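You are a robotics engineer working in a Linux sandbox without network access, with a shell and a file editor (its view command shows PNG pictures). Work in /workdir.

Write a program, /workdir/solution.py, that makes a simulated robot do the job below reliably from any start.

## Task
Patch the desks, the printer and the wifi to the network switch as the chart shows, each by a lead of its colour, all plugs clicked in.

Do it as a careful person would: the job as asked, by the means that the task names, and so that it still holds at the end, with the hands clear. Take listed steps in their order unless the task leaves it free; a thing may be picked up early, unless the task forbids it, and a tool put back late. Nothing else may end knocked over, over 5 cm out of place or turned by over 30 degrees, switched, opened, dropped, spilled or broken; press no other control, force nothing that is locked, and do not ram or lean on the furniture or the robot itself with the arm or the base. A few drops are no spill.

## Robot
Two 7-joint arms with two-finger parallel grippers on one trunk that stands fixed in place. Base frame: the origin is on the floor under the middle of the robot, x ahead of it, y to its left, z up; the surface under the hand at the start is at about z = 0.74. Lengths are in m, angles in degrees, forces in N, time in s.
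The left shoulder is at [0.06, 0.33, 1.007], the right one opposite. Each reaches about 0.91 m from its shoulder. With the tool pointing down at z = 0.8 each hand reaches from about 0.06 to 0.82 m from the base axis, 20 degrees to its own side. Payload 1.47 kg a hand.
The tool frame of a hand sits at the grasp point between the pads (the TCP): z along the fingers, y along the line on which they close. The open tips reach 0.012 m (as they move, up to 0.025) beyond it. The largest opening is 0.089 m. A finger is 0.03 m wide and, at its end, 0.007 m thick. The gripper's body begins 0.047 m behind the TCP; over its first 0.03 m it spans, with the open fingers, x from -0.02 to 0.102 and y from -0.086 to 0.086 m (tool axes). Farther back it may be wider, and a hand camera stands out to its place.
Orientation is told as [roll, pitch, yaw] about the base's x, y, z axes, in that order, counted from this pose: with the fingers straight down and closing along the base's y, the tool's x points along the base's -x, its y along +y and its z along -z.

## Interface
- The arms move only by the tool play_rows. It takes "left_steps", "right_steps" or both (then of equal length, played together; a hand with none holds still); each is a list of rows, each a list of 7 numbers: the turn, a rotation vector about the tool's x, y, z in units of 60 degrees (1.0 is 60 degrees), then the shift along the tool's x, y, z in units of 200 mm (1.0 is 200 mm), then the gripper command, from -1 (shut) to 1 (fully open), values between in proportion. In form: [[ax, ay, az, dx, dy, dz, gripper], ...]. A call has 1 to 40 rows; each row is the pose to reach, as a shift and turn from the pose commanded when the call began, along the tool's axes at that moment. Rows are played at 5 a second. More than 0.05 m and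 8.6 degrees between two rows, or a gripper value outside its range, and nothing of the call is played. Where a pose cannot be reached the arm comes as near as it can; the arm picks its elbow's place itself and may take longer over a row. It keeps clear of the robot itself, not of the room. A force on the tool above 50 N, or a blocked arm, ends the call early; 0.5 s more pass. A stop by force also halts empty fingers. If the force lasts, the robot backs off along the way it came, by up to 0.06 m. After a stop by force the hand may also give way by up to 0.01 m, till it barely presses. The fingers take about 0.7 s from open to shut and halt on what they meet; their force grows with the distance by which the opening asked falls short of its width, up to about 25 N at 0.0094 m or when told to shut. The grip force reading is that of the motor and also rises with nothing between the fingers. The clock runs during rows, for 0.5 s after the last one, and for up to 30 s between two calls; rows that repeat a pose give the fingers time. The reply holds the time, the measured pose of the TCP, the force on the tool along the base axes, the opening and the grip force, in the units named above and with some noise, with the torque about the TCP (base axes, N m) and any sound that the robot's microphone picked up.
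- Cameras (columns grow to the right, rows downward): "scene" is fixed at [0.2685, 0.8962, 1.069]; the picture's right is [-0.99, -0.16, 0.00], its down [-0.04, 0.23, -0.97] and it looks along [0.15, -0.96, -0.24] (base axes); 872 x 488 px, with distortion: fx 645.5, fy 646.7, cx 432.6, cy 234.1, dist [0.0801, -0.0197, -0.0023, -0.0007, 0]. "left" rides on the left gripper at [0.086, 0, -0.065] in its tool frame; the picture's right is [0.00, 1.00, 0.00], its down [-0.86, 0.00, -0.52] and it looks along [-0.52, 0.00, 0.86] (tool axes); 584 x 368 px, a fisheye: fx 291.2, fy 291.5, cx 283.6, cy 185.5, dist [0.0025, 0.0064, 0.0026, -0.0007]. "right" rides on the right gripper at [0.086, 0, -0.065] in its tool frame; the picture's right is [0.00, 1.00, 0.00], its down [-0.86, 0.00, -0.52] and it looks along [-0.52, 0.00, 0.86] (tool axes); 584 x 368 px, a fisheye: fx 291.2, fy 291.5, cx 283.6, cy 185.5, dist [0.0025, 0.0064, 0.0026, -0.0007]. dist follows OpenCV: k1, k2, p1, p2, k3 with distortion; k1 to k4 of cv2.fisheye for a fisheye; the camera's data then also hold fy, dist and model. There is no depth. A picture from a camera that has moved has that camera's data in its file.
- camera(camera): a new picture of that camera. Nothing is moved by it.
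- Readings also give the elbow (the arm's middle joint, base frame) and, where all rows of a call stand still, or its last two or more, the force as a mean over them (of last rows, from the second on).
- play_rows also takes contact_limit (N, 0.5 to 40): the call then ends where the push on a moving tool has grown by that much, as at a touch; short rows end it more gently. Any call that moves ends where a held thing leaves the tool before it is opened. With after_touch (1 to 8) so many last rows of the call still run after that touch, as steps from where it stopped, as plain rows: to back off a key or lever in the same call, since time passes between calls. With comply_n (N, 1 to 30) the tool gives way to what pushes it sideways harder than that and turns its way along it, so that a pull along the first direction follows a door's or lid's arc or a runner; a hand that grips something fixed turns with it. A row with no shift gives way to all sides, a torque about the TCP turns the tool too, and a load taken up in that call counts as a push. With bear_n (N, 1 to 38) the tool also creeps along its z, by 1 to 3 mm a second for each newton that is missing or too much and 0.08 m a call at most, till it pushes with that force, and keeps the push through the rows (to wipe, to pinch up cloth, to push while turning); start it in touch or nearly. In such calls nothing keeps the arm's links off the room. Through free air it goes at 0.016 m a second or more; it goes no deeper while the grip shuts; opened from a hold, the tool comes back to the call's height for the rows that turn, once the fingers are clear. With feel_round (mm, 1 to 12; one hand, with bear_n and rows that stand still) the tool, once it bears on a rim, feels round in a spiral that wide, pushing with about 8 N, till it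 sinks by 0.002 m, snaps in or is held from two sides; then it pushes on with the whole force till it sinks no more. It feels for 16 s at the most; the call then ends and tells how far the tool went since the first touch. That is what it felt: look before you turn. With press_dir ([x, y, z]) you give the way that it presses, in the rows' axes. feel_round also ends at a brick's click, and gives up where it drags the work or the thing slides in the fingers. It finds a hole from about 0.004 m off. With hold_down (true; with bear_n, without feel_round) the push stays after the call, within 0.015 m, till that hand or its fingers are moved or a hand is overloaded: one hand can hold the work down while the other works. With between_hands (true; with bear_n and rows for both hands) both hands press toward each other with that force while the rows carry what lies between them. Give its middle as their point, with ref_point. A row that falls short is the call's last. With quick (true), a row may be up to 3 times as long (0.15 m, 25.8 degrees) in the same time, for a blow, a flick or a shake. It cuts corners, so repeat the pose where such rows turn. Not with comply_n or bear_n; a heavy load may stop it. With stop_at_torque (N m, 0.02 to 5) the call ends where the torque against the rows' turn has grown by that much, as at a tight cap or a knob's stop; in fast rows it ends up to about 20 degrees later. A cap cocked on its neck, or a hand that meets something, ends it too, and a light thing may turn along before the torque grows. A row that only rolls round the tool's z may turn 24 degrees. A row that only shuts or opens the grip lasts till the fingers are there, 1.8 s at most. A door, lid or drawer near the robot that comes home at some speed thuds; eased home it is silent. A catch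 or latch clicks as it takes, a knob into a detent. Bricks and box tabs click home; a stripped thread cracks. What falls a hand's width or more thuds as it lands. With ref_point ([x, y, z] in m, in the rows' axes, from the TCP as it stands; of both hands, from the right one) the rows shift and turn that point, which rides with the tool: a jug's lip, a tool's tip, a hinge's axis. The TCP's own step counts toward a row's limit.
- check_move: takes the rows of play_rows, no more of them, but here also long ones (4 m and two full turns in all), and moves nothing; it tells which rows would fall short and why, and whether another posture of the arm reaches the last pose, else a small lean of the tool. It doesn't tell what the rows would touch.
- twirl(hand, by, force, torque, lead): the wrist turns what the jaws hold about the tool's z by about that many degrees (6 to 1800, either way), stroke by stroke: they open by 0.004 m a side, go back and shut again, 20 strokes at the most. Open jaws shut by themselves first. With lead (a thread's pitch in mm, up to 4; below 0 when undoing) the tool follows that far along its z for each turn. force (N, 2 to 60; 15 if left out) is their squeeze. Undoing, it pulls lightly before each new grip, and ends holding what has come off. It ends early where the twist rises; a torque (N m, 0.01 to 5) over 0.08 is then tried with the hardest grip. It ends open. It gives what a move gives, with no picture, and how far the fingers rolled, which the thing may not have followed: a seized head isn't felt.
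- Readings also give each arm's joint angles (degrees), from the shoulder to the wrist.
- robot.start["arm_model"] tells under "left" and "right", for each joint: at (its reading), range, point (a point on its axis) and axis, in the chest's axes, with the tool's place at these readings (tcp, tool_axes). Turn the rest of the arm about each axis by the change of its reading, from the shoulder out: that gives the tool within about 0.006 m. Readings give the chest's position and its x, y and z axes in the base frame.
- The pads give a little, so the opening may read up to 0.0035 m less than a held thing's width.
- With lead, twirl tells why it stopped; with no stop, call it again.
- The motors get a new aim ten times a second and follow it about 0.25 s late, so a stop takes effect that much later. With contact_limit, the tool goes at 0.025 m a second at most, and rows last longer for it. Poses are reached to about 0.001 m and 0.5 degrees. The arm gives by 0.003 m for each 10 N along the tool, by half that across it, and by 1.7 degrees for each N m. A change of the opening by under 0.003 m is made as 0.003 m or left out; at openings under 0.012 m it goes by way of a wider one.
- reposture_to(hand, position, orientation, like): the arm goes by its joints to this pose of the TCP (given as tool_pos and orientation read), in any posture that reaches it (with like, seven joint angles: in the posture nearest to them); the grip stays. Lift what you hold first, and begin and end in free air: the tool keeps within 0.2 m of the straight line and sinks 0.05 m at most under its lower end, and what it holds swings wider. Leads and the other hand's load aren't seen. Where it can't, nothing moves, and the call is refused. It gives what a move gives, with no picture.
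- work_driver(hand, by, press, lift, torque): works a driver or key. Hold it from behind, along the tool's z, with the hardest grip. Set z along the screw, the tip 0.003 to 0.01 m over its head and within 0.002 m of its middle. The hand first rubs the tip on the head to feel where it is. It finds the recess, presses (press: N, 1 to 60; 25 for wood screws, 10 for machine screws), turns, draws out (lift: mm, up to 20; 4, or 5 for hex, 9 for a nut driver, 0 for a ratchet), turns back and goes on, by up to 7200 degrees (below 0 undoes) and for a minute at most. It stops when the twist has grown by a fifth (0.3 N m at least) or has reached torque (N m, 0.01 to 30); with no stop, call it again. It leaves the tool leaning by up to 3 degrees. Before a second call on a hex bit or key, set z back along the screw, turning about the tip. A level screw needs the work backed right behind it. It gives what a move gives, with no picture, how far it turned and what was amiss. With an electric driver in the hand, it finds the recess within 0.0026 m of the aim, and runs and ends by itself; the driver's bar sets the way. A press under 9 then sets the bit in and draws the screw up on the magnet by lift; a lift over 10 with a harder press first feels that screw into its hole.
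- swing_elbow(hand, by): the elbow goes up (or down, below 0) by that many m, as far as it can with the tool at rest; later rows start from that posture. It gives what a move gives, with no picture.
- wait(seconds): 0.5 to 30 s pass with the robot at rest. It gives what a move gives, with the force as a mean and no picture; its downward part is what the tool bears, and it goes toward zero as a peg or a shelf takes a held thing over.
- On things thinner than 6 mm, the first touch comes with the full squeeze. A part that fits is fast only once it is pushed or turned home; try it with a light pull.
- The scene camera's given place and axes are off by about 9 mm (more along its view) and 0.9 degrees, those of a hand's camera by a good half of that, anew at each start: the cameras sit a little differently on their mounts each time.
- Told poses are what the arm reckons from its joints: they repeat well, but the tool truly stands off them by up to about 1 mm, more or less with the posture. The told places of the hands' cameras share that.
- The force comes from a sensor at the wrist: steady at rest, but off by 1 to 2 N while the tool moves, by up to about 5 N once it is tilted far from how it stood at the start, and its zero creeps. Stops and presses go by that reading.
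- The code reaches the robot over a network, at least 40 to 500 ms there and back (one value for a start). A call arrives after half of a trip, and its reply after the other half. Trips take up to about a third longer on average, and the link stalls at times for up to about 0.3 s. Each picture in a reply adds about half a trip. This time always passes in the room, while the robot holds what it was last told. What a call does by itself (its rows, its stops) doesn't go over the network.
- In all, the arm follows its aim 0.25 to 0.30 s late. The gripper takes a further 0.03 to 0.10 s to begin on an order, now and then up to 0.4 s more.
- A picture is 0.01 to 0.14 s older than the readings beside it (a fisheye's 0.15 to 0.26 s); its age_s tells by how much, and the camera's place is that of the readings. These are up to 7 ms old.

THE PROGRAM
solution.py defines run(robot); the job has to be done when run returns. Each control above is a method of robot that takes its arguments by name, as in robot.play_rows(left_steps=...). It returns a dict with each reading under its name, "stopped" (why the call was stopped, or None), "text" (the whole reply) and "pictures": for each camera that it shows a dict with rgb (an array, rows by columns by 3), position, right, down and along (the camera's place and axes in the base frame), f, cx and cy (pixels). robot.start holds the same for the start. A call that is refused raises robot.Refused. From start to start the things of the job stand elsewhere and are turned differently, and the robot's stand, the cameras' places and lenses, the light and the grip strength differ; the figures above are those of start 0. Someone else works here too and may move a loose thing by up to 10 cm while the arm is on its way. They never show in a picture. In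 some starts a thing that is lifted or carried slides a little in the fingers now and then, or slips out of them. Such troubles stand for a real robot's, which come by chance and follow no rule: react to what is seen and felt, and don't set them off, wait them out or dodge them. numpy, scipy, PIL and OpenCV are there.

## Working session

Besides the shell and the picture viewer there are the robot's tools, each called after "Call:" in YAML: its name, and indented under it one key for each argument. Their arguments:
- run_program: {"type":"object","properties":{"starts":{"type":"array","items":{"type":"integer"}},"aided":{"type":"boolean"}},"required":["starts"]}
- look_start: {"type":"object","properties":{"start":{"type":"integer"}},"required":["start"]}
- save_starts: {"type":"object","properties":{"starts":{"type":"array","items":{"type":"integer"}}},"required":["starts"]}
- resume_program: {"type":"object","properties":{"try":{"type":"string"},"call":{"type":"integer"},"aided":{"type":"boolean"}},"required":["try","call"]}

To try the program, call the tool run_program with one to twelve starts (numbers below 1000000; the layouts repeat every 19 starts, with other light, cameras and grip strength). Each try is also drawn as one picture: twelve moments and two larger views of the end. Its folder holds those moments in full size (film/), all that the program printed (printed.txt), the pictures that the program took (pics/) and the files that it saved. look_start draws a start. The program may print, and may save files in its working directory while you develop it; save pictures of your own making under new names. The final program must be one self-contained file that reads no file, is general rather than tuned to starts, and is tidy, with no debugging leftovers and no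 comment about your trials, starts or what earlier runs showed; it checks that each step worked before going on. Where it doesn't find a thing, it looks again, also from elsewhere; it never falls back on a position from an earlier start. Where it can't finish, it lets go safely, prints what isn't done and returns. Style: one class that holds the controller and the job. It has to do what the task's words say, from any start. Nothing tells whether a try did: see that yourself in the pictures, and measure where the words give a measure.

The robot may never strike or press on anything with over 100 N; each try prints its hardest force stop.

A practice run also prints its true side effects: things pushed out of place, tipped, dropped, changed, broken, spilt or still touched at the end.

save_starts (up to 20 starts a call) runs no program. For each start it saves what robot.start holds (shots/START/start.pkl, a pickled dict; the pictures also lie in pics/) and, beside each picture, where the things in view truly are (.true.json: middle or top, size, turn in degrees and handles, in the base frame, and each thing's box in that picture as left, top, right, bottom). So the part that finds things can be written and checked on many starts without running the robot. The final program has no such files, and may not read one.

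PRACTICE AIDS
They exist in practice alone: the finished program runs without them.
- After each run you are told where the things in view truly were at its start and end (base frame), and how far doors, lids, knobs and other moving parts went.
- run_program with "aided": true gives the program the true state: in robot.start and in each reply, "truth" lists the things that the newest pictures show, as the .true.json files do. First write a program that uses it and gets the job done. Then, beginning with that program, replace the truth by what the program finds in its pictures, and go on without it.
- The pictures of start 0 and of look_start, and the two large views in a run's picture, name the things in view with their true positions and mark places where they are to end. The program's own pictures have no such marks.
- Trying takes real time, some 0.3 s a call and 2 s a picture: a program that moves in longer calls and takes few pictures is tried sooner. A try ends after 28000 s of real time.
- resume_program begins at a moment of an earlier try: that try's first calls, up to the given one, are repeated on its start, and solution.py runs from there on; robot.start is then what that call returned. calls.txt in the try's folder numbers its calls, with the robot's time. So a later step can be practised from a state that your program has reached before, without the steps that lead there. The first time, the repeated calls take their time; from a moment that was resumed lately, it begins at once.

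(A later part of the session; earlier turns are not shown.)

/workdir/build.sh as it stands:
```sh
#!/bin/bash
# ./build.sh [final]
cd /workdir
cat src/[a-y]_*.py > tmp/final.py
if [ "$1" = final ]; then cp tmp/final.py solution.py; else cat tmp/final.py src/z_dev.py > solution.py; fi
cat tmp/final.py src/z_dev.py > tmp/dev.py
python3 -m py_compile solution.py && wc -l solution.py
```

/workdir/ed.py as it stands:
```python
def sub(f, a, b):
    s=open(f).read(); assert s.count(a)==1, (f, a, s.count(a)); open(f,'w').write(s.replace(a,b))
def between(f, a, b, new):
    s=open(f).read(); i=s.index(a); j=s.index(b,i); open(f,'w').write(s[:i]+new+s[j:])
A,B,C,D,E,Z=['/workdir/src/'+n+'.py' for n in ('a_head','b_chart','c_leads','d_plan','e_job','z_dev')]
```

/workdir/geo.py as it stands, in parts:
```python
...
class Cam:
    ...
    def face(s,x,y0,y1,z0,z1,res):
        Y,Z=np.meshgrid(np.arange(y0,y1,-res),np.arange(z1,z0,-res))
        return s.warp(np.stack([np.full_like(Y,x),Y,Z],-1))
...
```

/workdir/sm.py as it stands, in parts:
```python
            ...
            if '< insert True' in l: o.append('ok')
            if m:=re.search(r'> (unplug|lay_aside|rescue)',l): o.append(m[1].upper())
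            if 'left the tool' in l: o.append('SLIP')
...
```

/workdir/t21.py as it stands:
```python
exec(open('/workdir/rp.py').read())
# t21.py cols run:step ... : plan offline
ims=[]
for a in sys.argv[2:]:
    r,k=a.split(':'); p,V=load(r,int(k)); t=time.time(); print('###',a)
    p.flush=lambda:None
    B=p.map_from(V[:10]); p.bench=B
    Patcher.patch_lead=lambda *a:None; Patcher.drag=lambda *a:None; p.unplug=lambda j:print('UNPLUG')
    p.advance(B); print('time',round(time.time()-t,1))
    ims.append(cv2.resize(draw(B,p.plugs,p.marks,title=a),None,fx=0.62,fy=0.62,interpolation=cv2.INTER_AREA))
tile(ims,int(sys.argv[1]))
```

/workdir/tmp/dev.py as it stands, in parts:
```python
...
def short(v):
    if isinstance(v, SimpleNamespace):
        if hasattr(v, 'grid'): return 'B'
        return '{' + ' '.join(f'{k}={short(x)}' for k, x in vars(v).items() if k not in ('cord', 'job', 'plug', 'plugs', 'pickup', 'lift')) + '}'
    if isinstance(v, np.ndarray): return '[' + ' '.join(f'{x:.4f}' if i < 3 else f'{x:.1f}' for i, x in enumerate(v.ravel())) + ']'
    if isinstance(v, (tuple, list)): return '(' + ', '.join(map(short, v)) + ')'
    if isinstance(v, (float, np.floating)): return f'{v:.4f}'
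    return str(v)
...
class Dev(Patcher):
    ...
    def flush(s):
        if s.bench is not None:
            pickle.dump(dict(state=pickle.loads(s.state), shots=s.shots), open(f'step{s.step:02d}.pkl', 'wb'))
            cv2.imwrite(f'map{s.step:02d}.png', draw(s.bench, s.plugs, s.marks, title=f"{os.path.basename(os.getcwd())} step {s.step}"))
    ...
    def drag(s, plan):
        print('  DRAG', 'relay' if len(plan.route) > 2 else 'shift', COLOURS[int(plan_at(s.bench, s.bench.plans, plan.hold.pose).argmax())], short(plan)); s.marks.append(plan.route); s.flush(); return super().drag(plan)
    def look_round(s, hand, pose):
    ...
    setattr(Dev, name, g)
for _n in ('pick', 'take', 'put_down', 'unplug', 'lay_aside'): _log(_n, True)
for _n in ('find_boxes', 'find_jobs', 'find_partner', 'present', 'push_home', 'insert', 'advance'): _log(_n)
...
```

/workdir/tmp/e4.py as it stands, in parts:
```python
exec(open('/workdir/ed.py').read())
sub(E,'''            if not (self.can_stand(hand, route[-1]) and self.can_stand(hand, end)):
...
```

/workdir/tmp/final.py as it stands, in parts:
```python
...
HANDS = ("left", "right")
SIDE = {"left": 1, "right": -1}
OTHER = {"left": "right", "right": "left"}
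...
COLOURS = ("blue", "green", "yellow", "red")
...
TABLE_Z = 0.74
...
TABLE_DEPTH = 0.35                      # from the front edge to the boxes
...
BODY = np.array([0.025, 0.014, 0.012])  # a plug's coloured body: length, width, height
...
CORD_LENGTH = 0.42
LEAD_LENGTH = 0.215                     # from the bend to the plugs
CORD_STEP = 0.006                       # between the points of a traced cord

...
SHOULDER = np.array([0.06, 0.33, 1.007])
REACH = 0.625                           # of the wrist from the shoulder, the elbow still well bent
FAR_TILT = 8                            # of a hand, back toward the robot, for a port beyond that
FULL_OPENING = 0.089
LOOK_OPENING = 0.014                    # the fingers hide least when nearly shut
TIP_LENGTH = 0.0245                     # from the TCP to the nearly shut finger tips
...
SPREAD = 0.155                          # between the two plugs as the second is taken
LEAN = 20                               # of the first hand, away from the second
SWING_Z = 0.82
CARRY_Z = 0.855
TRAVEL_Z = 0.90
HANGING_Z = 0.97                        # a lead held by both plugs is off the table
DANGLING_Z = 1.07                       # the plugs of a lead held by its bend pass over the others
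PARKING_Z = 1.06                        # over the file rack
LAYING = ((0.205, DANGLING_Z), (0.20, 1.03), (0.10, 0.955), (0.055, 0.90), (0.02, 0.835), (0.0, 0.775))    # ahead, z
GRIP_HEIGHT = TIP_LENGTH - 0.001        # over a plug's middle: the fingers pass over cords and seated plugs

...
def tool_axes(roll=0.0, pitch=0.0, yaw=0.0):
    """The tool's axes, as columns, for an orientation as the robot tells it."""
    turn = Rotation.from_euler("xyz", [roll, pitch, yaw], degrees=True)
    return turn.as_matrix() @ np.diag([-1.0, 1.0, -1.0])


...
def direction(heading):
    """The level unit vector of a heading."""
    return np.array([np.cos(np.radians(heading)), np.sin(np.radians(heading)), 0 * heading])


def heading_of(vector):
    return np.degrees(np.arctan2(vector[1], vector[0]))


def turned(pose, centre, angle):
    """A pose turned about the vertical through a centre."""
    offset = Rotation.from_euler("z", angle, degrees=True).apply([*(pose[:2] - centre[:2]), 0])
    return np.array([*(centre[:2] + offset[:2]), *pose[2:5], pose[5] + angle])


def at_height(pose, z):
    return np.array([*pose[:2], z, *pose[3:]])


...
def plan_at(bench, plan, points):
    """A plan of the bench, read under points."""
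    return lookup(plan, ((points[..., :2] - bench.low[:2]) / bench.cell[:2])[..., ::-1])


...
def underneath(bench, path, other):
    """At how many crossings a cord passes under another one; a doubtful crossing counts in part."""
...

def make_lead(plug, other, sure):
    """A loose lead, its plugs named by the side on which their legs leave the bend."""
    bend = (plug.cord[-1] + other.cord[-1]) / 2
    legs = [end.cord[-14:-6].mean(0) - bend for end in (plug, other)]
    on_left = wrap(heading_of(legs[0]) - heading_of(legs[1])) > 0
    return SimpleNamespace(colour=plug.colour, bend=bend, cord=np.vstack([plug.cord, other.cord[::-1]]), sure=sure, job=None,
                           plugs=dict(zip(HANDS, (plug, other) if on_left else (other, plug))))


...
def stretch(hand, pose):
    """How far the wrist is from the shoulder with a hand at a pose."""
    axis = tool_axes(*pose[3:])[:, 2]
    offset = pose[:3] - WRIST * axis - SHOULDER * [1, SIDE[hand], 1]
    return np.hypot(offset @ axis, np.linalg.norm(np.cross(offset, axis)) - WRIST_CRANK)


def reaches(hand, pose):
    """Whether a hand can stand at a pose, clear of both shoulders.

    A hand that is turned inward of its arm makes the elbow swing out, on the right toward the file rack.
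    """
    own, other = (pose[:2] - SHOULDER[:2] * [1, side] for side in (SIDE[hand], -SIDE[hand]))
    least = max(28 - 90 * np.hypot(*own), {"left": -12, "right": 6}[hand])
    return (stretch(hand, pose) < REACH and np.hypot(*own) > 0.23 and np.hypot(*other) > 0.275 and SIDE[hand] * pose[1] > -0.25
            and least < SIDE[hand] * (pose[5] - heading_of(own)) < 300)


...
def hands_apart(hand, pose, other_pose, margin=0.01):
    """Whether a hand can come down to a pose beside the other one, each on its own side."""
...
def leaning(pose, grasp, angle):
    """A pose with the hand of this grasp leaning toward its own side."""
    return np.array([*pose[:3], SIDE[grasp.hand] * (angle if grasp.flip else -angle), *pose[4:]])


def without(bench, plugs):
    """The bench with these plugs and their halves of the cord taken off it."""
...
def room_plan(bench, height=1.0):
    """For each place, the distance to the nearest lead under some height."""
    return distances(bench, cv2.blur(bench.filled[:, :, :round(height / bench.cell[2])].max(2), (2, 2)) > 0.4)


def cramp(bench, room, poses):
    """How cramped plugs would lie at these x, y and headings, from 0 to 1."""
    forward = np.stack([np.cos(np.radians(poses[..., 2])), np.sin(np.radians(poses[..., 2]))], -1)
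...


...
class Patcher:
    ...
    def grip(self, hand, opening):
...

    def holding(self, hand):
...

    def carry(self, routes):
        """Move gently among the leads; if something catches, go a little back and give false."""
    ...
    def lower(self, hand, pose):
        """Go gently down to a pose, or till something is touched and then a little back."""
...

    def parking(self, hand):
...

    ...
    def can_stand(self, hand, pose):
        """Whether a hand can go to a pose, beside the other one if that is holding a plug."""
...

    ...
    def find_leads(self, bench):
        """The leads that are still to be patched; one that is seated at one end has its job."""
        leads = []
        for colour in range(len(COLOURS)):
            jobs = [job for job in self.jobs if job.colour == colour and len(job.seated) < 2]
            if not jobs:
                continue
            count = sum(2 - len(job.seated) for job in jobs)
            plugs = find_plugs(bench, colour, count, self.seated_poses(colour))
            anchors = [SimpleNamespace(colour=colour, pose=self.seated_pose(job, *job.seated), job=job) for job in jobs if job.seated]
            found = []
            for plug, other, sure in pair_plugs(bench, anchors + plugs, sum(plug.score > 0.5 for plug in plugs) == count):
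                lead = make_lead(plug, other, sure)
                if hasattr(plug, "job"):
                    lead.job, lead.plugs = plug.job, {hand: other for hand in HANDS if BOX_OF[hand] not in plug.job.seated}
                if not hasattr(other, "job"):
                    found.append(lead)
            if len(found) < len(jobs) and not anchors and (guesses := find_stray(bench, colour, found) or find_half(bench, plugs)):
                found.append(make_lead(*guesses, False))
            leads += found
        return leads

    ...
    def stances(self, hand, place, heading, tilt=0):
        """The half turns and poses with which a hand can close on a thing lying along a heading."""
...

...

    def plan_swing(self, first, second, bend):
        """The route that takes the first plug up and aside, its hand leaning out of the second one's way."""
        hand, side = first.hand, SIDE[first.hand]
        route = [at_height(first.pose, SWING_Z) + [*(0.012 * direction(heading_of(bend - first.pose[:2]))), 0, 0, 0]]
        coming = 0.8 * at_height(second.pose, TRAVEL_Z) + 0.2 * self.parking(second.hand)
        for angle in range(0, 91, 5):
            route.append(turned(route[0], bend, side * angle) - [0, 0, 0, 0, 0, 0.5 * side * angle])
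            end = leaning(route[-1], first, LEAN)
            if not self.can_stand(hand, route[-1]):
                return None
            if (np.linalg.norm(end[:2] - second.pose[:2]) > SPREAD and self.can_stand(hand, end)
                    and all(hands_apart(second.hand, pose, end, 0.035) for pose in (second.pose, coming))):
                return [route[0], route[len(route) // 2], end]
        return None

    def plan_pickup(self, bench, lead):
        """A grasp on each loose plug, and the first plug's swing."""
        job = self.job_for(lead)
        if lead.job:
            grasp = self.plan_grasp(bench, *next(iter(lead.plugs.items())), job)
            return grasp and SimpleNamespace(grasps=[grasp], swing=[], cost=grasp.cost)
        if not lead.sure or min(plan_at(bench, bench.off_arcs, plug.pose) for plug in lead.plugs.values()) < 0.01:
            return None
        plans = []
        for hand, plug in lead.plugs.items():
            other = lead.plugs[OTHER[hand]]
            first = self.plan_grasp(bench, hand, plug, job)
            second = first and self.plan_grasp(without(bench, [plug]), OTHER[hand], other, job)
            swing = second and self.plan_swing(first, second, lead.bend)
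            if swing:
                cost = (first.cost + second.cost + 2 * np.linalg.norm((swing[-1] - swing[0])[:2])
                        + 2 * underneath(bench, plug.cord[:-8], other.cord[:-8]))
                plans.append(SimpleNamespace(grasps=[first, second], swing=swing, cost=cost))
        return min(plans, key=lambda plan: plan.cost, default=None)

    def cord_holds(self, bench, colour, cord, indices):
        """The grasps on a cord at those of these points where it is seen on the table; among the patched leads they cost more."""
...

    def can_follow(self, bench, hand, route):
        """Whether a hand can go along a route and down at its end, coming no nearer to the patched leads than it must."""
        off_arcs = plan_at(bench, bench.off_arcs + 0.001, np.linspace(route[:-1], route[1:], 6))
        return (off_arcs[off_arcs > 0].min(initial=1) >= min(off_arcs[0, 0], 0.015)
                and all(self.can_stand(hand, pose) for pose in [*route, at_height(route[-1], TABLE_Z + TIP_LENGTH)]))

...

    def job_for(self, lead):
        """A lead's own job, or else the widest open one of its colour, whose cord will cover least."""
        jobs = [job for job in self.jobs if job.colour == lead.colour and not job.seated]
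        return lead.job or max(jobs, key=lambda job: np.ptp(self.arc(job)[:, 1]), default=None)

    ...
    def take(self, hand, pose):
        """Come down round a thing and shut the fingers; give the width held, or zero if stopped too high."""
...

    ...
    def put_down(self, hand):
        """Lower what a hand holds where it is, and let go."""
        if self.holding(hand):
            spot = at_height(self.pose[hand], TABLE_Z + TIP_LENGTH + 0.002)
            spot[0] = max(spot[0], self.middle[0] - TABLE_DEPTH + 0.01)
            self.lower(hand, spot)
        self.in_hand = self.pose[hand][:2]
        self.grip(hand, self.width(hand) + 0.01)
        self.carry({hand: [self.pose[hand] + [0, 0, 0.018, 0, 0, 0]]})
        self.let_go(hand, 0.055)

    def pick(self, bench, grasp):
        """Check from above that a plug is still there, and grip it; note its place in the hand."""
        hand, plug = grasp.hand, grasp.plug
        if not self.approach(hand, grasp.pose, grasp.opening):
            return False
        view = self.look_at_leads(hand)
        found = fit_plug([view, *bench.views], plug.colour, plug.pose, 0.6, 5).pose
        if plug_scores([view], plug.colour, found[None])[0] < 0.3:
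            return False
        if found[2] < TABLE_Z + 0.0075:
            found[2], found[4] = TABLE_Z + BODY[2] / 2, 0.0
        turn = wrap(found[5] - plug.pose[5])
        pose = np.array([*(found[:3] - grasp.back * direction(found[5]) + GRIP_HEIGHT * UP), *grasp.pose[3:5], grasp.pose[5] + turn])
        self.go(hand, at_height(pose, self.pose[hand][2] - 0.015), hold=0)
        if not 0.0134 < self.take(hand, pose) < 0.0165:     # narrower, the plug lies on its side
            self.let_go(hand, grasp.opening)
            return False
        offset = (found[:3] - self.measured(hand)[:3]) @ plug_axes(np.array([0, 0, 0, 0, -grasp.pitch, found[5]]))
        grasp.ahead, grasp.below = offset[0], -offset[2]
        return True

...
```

```bash
cd /workdir && cat > tmp/q.py <<'E'
import re,glob,numpy as np
wrap=lambda a:(a+180)%360-180
for f in sorted(glob.glob('/workdir/runs/02[03]_*/out.txt')):
    for s in open(f).read().split('== step ')[1:]:
        m=re.search(r'PATCH.*',s)
        if not m: continue
        P=[np.array(x.split(),float) for x in re.findall(r'\[([-\d. ]+)\]',m[0])]
        fp=re.search(r'< find_partner \(B, .*?pose=\[([^]]*)\]',s)
        if len(P)<5 or not fp: continue
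        q=np.array(fp[1].split(),float); side=1 if 'hand=left' in m[0].split('hand=right')[0] else -1
        g1,g2,e=P[0],P[1],P[4]
        h=g2[5] if abs(wrap(g2[5]-q[5]))<90 else g2[5]+180
        fw=np.array([np.cos(np.radians(h)),np.sin(np.radians(h))]); lf=side*np.array([-fw[1],fw[0]])
        d=q[:2]-g2[:2]-0.0085*fw; mv=e[:2]-g1[:2]
        print(f[-20:-8][2:], s.split()[0], f'first {mv@fw*1000:.0f},{mv@lf*1000:.0f} partner {d@fw*1000:.0f},{d@lf*1000:.0f} turn {side*wrap(q[5]-h):.0f}', end=' | ')
E
python3 tmp/q.py | sed 's/_start/_/g; s/first //g; s/partner //g; s/turn //g' | fold -w 220
```

```text
20_20 0 -59,111 -1,2 -6 | 20_20 1 -66,102 -4,2 -4 | 20_20 2 1,-12 1,1 -1 | 20_20 3 -0,-12 1,4 2 | 20_20 6 -69,77 -2,1 -0 | 20_20 10 -42,59 2,1 -7 | 20_20 13 -78,109 -27,10 -2 | 20_20 18 45,108 2,3 -14 | 20_20 25 -58,193 
-37,22 -16 | 20_22 0 -65,104 -15,1 -2 | 20_22 2 -53,193 -27,17 -13 | 20_22 4 -46,55 -2,0 -2 | 20_22 7 -71,101 -8,2 -1 | 20_22 19 -60,110 -1,2 -6 | 20_24 0 -58,109 -1,2 -5 | 20_24 2 -67,105 -5,2 -2 | 20_24 4 -37,199 -0,0 
-10 | 20_24 7 -41,204 -26,12 -12 | 20_24 9 -48,112 1,2 -8 | 20_24 13 -51,201 -30,23 -17 | 20_24 14 -4,-11 -1,11 6 | 20_24 16 -64,107 -4,3 -2 | 20_24 20 -63,84 -6,2 -3 | 20_27 0 -57,110 0,0 1 | 20_27 2 -54,110 -1,4 -11 | 
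20_27 3 -68,103 -10,4 -4 | 20_27 5 -75,123 -1,2 -3 | 20_27 8 -58,91 -3,3 -7 | 20_27 22 -40,40 0,0 -3 | 20_30 0 -63,106 -4,2 -4 | 20_30 1 -65,105 -5,1 -4 | 20_30 3 -64,107 -1,1 -3 | 20_30 7 -52,126 -7,6 -6 | 20_30 10 -51,
91 -2,2 -7 | 20_30 12 -58,59 1,1 -0 | 20_30 13 -52,111 -2,2 -7 | 20_36 0 -58,110 1,1 1 | 20_36 2 -24,134 -2,4 -10 | 20_36 6 -10,85 -4,1 -1 | 20_36 9 -84,111 -7,10 -11 | 20_36 11 -21,4 -2,2 1 | 20_36 13 -57,89 -4,2 -5 | 2
0_36 15 -81,109 -37,15 -6 | 20_36 18 -69,81 -5,2 -3 | 23_19 0 -30,200 -7,6 -19 | 23_19 17 -66,188 -50,36 -14 | 23_19 19 -67,101 -17,7 -3 | 23_19 20 1,-12 -0,1 -0 | 23_19 23 -47,128 1,4 -12 | 23_29 0 -55,110 -1,1 -6 | 23_
29 4 -56,72 -0,0 -1 | 23_29 7 -65,88 -12,6 -7 | 23_29 11 -44,103 -7,4 -2 | 23_29 13 -63,105 -2,3 -5 | 23_29 22 -131,164 -56,36 -4 | 23_29 24 -115,129 -29,21 -9 | 23_31 0 -58,108 -1,1 -2 | 23_31 7 -31,21 0,2 -6 | 23_31 11
 -76,71 1,0 -1 | 23_31 15 -58,70 -3,3 -4 | 23_31 22 -61,107 -1,1 -5 | 23_32 0 -54,112 0,-1 -2 | 23_32 4 -9,213 -39,29 -15 | 23_32 12 -48,230 -31,29 -17 | 23_32 14 -72,192 -34,40 -10 | 23_32 15 -54,49 -7,0 -0 | 23_32 17 -
69,119 -14,6 -5 | 23_33 0 -59,108 -2,1 -4 | 23_33 1 -57,112 -1,1 -6 | 23_33 4 -63,85 -13,11 -8 | 23_33 17 -76,111 -8,2 -4 | 23_33 18 -81,198 -38,32 -14 | 23_33 25 -78,196 -63,41 -14 | 23_34 0 -41,113 -2,1 -4 | 23_34 5 -5
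1,76 -2,4 -8 | 23_34 9 -66,86 -1,3 -6 | 23_34 10 -64,101 -1,-0 -3 | 23_34 14 -66,114 -3,5 -4 | 
```

```bash
cd /workdir
cat > tmp/e.py <<'E'
exec(open('/workdir/ed.py').read())
sub(A,"""REACH = 0.625                           # of the wrist from the shoulder, the elbow still well bent
""","""REACH = 0.625                           # of the wrist from the shoulder, the elbow still well bent
FOLDED = 0.17                           # the same with the elbow near its stop
""")
between(A,"DANGLING_Z =","PARKING_Z","")
between(A,"LAYING =","GRIP_HEIGHT","")
sub(A,"LEAD_LENGTH = 0.215                     # from the bend to the plugs\n","")
sub(D,"(stretch(hand, pose) < REACH and np.hypot(*own) > 0.23 and np.hypot(*other) > 0.275 and SIDE[hand] * pose[1] > -0.25\n            and least",
 "(FOLDED < stretch(hand, pose) < REACH and np.hypot(*own) > 0.23 and np.hypot(*other) > 0.275\n            and SIDE[hand] * pose[1] > -0.25 and least")
open(D,'a').write('''

# ---------------------------------------------------------------- moving a loose lead

def trailed(pose, bend, shift):
    """Where a plug trails to as its lead's bend is shifted."""
    leg = pose[:2] - bend
    return turned(pose, bend, wrap(heading_of(leg - shift) - heading_of(leg))) + [*shift, 0, 0, 0, 0]


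def draws(lead):
    """The ways to draw a lead back by its bend, each a turn about the bend and a shift, with the plugs' new poses."""
    middle = np.mean([plug.pose for plug in lead.plugs.values()], axis=0)
    for slant, length in itertools.product(range(-60, 61, 15), np.arange(0.04, 0.26, 0.015)):
        shift = length * direction(heading_of(lead.bend - middle[:2]) + slant)[:2]
        yield SimpleNamespace(part="bend", turn=trailed(middle, lead.bend, shift)[5] - middle[5], shift=shift, lift=0.03,
                              plugs={hand: trailed(plug.pose, lead.bend, shift) for hand, plug in lead.plugs.items()})


def swings(lead, part):
    """The same for swinging one plug round the bend and pulling it on, so that the legs open and do not cross."""
    plug, other, side = lead.plugs[part], lead.plugs[OTHER[part]], SIDE[part]
    for turn, length in itertools.product(side * np.arange(-90, 121, 10), np.arange(0, 0.21, 0.04)):
        heading = heading_of(plug.pose[:2] - lead.bend) + turn
        shift = length * direction(heading)[:2]
        plugs = {part: turned(plug.pose, lead.bend, turn) + [*shift, 0, 0, 0, 0], OTHER[part]: trailed(other.pose, lead.bend, shift)}
        if 12 < side * wrap(heading - heading_of(plugs[OTHER[part]][:2] - lead.bend - shift)) < 105 and abs(turn) + 100 * length > 5:
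            yield SimpleNamespace(part=part, turn=turn, shift=shift, lift=0.05, plugs=plugs)


def move_cost(bench, room, lead, move):
    """What speaks against a move: its length, the leads that it sweeps over, and how the plugs and the bend come to lie."""
    before, after = np.array([plug.pose for plug in lead.plugs.values()]), np.array([move.plugs[hand] for hand in lead.plugs])
    bend = lead.bend + move.shift
    swept = np.linspace(np.linspace(before[:, :2], after[:, :2], 6), np.linspace(lead.bend, bend, 6)[:, None], 7)
    return (3 * np.linalg.norm((after - before)[:, :2], axis=1).max() + abs(move.turn) / 150
            + 2 * np.mean(plan_at(bench, room, swept) < 0.012)
            + 2 * cramp(bench, room, after[:, [0, 1, 5]]).sum()
            + 120 * np.maximum(0.03 - plan_at(bench, bench.off_arcs, after), 0).sum()
            + np.interp(np.linalg.norm((after[0] - after[1])[:2]), [0.02, 0.03, 0.065], [1.5, 0.5, 0])
            + np.interp(bench.edge - bend[0], [0, 0.05, 0.11, 0.12], [0, 0.2, 1, 100])
            + np.interp(after[:, 0].min() - bench.edge, [0.04, 0.05, 0.08], [100, 1, 0]))
''')
between(E,"    def plan_swing(","    def plan_pickup(",'''    def plan_swing(self, first, second, bend):
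        """The route that takes the first plug up and aside, its hand leaning out of the second one's way if it can."""
        hand, side = first.hand, SIDE[first.hand]
        route = [at_height(first.pose, SWING_Z) + [*(0.012 * direction(heading_of(bend - first.pose[:2]))), 0, 0, 0]]
        coming = 0.8 * at_height(second.pose, TRAVEL_Z) + 0.2 * self.parking(second.hand)
        for angle in range(0, 91, 5):
            route.append(turned(route[0], bend, side * angle) - [0, 0, 0, 0, 0, 0.5 * side * angle])
            if route[-1][0] < self.middle[0] - TABLE_DEPTH + 0.01 or not self.can_stand(hand, route[-1]):
                return None
            for lean in (LEAN, LEAN / 2, 0):
                end = leaning(route[-1], first, lean)
                if (np.linalg.norm(end[:2] - second.pose[:2]) > SPREAD + 0.002 * (LEAN - lean) and self.can_stand(hand, end)
                        and all(hands_apart(second.hand, pose, end, 0.035) for pose in (second.pose, coming))):
                    return [route[0], route[len(route) // 2], end]
        return None

''')
between(E,"    def can_follow(","    def job_for(",'''    def awkwardness(self, plugs, bend):
        """How ill plugs at these poses would lie for the two hands, with some allowance for their lying otherwise."""
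        cost, grasps = 0.0, []
        for hand, plug in plugs.items():
            place, side = np.array([*plug[:2], TABLE_Z + BODY[2] / 2 + GRIP_HEIGHT]), SIDE[hand]
            stance = next(self.stances(hand, place, plug[5]), None)
            if stance:
                grasps.append(SimpleNamespace(hand=hand, flip=stance[0], pose=stance[1]))
                cost += 0.4 * bool(stance[0]) + 0.8 * (not reaches(hand, stance[1] + [0.015, -side * 0.02, 0, 0, 0, -side * 15]))
            else:
                handy = self.middle + [-0.22, side * 0.12, 0]
                cost += 2 + 8 * np.linalg.norm((place - handy)[:2]) + abs(wrap(plug[5] - side * 30)) / 60
        orders = sum(bool(self.plan_swing(*order, bend)) for order in (grasps, grasps[::-1])) if len(grasps) == 2 else 0
        return cost + [2.5, 0.3, 0][orders]

    def best_holds(self, bench, lead, part):
        """The best grasp of each kind on the cord by a lead's bend, or behind one of its plugs."""
        if part == "bend":
            cord, best, indices = lead.cord, len(lead.cord) / 2, range(15, len(lead.cord) - 15, 2)
        else:
            cord, best, indices = lead.plugs[part].cord, 0, range(3, 14, 2)
        holds = list(self.cord_holds(bench, lead.colour, cord, indices))
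        for hold in holds:
            hold.cost += (0.05 if part == "bend" else 0.1) * abs(hold.index - best)
            if part != "bend":
                hold.cost += 2 * underneath(bench, cord[:-8], lead.plugs[OTHER[part]].cord[:-8])
        holds.sort(key=lambda hold: -hold.cost)
        return [*{(hold.hand, hold.pose[5] // 60, hold.index < best): hold for hold in holds}.values()]

    def plan_move(self, bench, lead):
        """How to move a lead that cannot be picked up: draw it from under the patched ones, or swing a plug to its hand."""
        room = room_plan(without(bench, lead.plugs.values()))
        moves = [*draws(lead)] + [move for part, plug in lead.plugs.items() for move in swings(lead, part)
                                  if plan_at(bench, bench.off_arcs, np.vstack([plug.pose[:2], plug.cord])).min() > 0]
        holds = {part: self.best_holds(bench, lead, part) for part in ("bend", *HANDS)}
        for move in moves:
            move.cost = move_cost(bench, room, lead, move)
        best = SimpleNamespace(cost=50, route=None)
        for move, hold in sorted([(move, hold) for move in moves for hold in holds[move.part]],
                                 key=lambda pair: pair[0].cost + pair[1].cost):
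            if move.cost + hold.cost > best.cost:
                break
            route = [turned(hold.pose, lead.bend, part * move.turn) + [*(part * move.shift), move.lift, 0, 0, 0]
                     for part in (0, 0.5, 1)]
            if all(self.can_stand(hold.hand, pose) for pose in [*route, at_height(route[-1], TABLE_Z + TIP_LENGTH)]):
                cost = move.cost + hold.cost + self.awkwardness(move.plugs, lead.bend + move.shift)
                if cost < best.cost:
                    best = SimpleNamespace(cost=cost, hold=hold, route=route, move=move)
        return best if best.route else None

''')
between(E,"        if self.holding(hand):\n            spot","        self.in_hand = self.pose","""        if self.holding(hand):
            self.lower(hand, at_height(self.pose[hand], TABLE_Z + TIP_LENGTH + 0.002))
""")
sub(E,"""    def pick(self, bench, grasp):""",'''    def tip_over(self, hand):
        """Roll a held plug that lies on its side, now one way and now the other, and let it drop onto its face."""
        start = self.pose[hand]
        plug = np.array([*start[:2], TABLE_Z + 0.03])
        for roll in np.array([1, -1, 0.8, -0.8]) * (65 if len(self.tried) % 2 else -65):
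            route = [np.array([*(plug - GRIP_HEIGHT * tool_axes(part * roll, *start[4:])[:, 2]), part * roll, *start[4:]])
                     for part in (0, 0.5, 1)]
            if all(self.can_stand(hand, pose) for pose in route):
                self.carry({hand: route})
                self.grip(hand, 0.03)
                self.carry({hand: [self.pose[hand] + [0, 0, 0.05, 0, 0, 0], at_height(start, CARRY_Z)]})
                break
        self.tried.append(start[:2])

    def pick(self, bench, grasp):''')
sub(E,"""        if not 0.0134 < self.take(hand, pose) < 0.0165:     # narrower, the plug lies on its side
            self.let_go""","""        width = self.take(hand, pose)
        if not 0.0134 < width < 0.0165:
            if 0.011 < width < 0.0134:
                self.tip_over(hand)
            self.let_go""")
sub(C,"""    legs = [end.cord[-14:-6].mean(0) - bend for end in (plug, other)]
    on_left = wrap(heading_of(legs[0]) - heading_of(legs[1])) > 0
""","""    seen = min(max(np.sum(end.cord[:-6, 0] > bench.edge), 8) for end in (plug, other))
    legs = np.array([end.cord[seen - 8:seen] for end in (plug, other)])
    on_left = wrap(heading_of((legs[0] - legs[1]).mean(0)) - heading_of((legs[:, 0] - legs[:, -1]).sum(0))) > 0
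""")
sub(C,"def make_lead(plug, other, sure):","def make_lead(bench, plug, other, sure):")
sub(E,"make_lead(plug, other, sure)","make_lead(bench, plug, other, sure)")
sub(E,"make_lead(*guesses, False)","make_lead(bench, *guesses, False)")
sub(Z,"""'relay' if len(plan.route) > 2 else 'shift', COLOURS[int(plan_at(s.bench, s.bench.plans, plan.hold.pose).argmax())], short(plan)); s.marks.append(plan.route); s.flush()""",
"""'draw' if plan.move.part == 'bend' else 'swing' + plan.move.part[0], COLOURS[int(plan_at(s.bench, s.bench.plans, plan.hold.pose).argmax())], short(SimpleNamespace(hold=plan.hold, route=plan.route, cost=plan.cost)), 'PRED', short(list(plan.move.plugs.values()))); s.marks += [plan.route] + [[q[:2] + 0.027 * direction(q[5])[:2], q[:2] - 0.03 * direction(q[5])[:2]] for q in plan.move.plugs.values()]; s.flush()""")
sub(Z,"('pick', 'take', 'put_down', 'unplug', 'lay_aside')","('pick', 'take', 'put_down', 'unplug', 'lay_aside', 'tip_over')")
E
python3 tmp/e.py && sed -i 's/(unplug|lay_aside|rescue)/(unplug|lay_aside|tip_over)/' sm.py && ./build.sh && python3 t21.py 3 023_19:1 023_29:1 023_29:5 023_31:1 023_32:1 023_33:2 023_34:1 020_24:17 020_30:11 2>&1 | grep -v "^  lead\|pairs" | cut -c1-400
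```

```text
1655 solution.py
### 023_19:1
  DRAG draw blue {hold={hand=left pose=[0.2314 0.0313 0.7635 0.0 0.0 172.0] opening=0.0140 index=43 cost=0.3807} route=([0.2314 0.0313 0.7935 0.0 0.0 172.0], [0.2066 0.0541 0.7935 0.0 0.0 165.3], [0.1813 0.0771 0.7935 0.0 0.0 158.5]) cost=1.6204} PRED ([0.3711 0.1062 0.7475 0.0 -1.3 -3.2], [0.3698 0.0731 0.7469 0.0 -2.2 -3.4])
  < advance True
time 8.2
### 023_29:1
  PATCH blue {'panel': 2, 'switch': 4} {grasps=({hand=left flip=0 pose=[0.4902 -0.1368 0.7700 0.0 0.0 34.4] opening=0.0280 back=0.0085 pitch=0 cost=0.0368}, {hand=right flip=-180 pose=[0.5125 -0.1698 0.7697 0.0 0.0 -145.9] opening=0.0280 back=0.0085 pitch=0 cost=0.4375}) swing=([0.4812 -0.1447 0.8200 0.0 0.0 34.4], [0.4423 -0.1102 0.8200 0.0 0.0 41.9], [0.3792 -0.0820 0.8200 -20.0 0.0 51.9]) cost=
  < advance True
time 8.6
### 023_29:5
  DRAG draw green {hold={hand=left pose=[0.3616 0.1502 0.7635 0.0 0.0 20.8] opening=0.0140 index=27 cost=0.3749} route=([0.3616 0.1502 0.7935 0.0 0.0 20.8], [0.3419 0.1740 0.7935 0.0 0.0 14.1], [0.3218 0.1976 0.7935 0.0 0.0 7.3]) cost=1.1464} PRED ([0.5048 0.1852 0.7482 0.0 -8.2 -4.4], [0.5096 0.1480 0.7463 0.0 -3.6 -6.4])
  < advance True
time 7.1
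### 023_31:1
  DRAG draw green {hold={hand=left pose=[0.3001 0.1490 0.7635 0.0 0.0 9.5] opening=0.0140 index=49 cost=0.8859} route=([0.3001 0.1490 0.7935 0.0 0.0 9.5], [0.2651 0.1491 0.7935 0.0 0.0 9.5], [0.2301 0.1491 0.7935 0.0 0.0 9.5]) cost=1.8324} PRED ([0.3888 0.1888 0.7462 0.0 -2.7 -0.9], [0.3901 0.1584 0.7460 0.0 -1.6 1.7])
  < advance True
time 9.2
### 023_32:1
  DRAG draw blue {hold={hand=right pose=[0.4031 -0.1634 0.7635 0.0 0.0 -169.0] opening=0.0140 index=43 cost=0.3060} route=([0.4031 -0.1634 0.7935 0.0 0.0 -169.0], [0.3724 -0.1398 0.7935 0.0 0.0 -175.1], [0.3413 -0.1164 0.7935 0.0 0.0 -181.2]) cost=1.4120} PRED ([0.5288 -0.1416 0.7466 0.0 -2.3 -5.4], [0.5268 -0.1714 0.7466 0.0 -2.9 -3.9])
  < advance True
time 8.3
### 023_33:2
  DRAG draw blue {hold={hand=right pose=[0.2816 0.1116 0.7635 0.0 0.0 -168.4] opening=0.0140 index=43 cost=0.4643} route=([0.2816 0.1116 0.7935 0.0 0.0 -168.4], [0.2300 0.0868 0.7935 0.0 0.0 -163.2], [0.1781 0.0619 0.7935 0.0 0.0 -158.0]) cost=2.7514} PRED ([0.3642 0.0927 0.7460 0.0 -1.1 10.7], [0.3703 0.0666 0.7465 0.0 1.9 14.5])
  < advance True
time 8.2
### 023_34:1
  DRAG draw blue {hold={hand=left pose=[0.2449 0.1175 0.7635 0.0 0.0 165.5] opening=0.0140 index=43 cost=0.4477} route=([0.2449 0.1175 0.7935 0.0 0.0 165.5], [0.2251 0.1222 0.7935 0.0 0.0 164.4], [0.2053 0.1269 0.7935 0.0 0.0 163.3]) cost=2.3277} PRED ([0.3944 0.1581 0.7460 0.0 -2.3 -4.1], [0.3939 0.1249 0.7462 0.0 -2.9 -0.5])
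  < advance True
time 8.8
### 020_24:17
  DRAG swingr blue {hold={hand=left pose=[0.4475 0.3901 0.7644 0.0 0.0 146.8] opening=0.0140 index=3 cost=0.5231} route=([0.4475 0.3901 0.8144 0.0 0.0 146.8], [0.4035 0.2756 0.8144 0.0 0.0 126.8], [0.3507 0.1809 0.8144 0.0 0.0 106.8]) cost=2.1136} PRED ([0.3602 0.1421 0.7470 0.0 1.0 -76.2], [0.5499 0.4104 0.7464 0.0 1.8 12.0])
  < advance True
time 2.7
### 020_30:11
  DRAG swingr yellow {hold={hand=left pose=[0.3231 0.2642 0.7636 0.0 0.0 145.0] opening=0.0140 index=3 cost=0.4679} route=([0.3231 0.2642 0.8136 0.0 0.0 145.0], [0.3255 0.2373 0.8136 0.0 0.0 140.0], [0.3270 0.2114 0.8136 0.0 0.0 135.0]) cost=1.3809} PRED ([0.3552 0.1831 0.7470 0.0 1.6 -45.0], [0.4140 0.2616 0.7474 0.0 1.6 -29.8])
  < advance True
time 5.8
```

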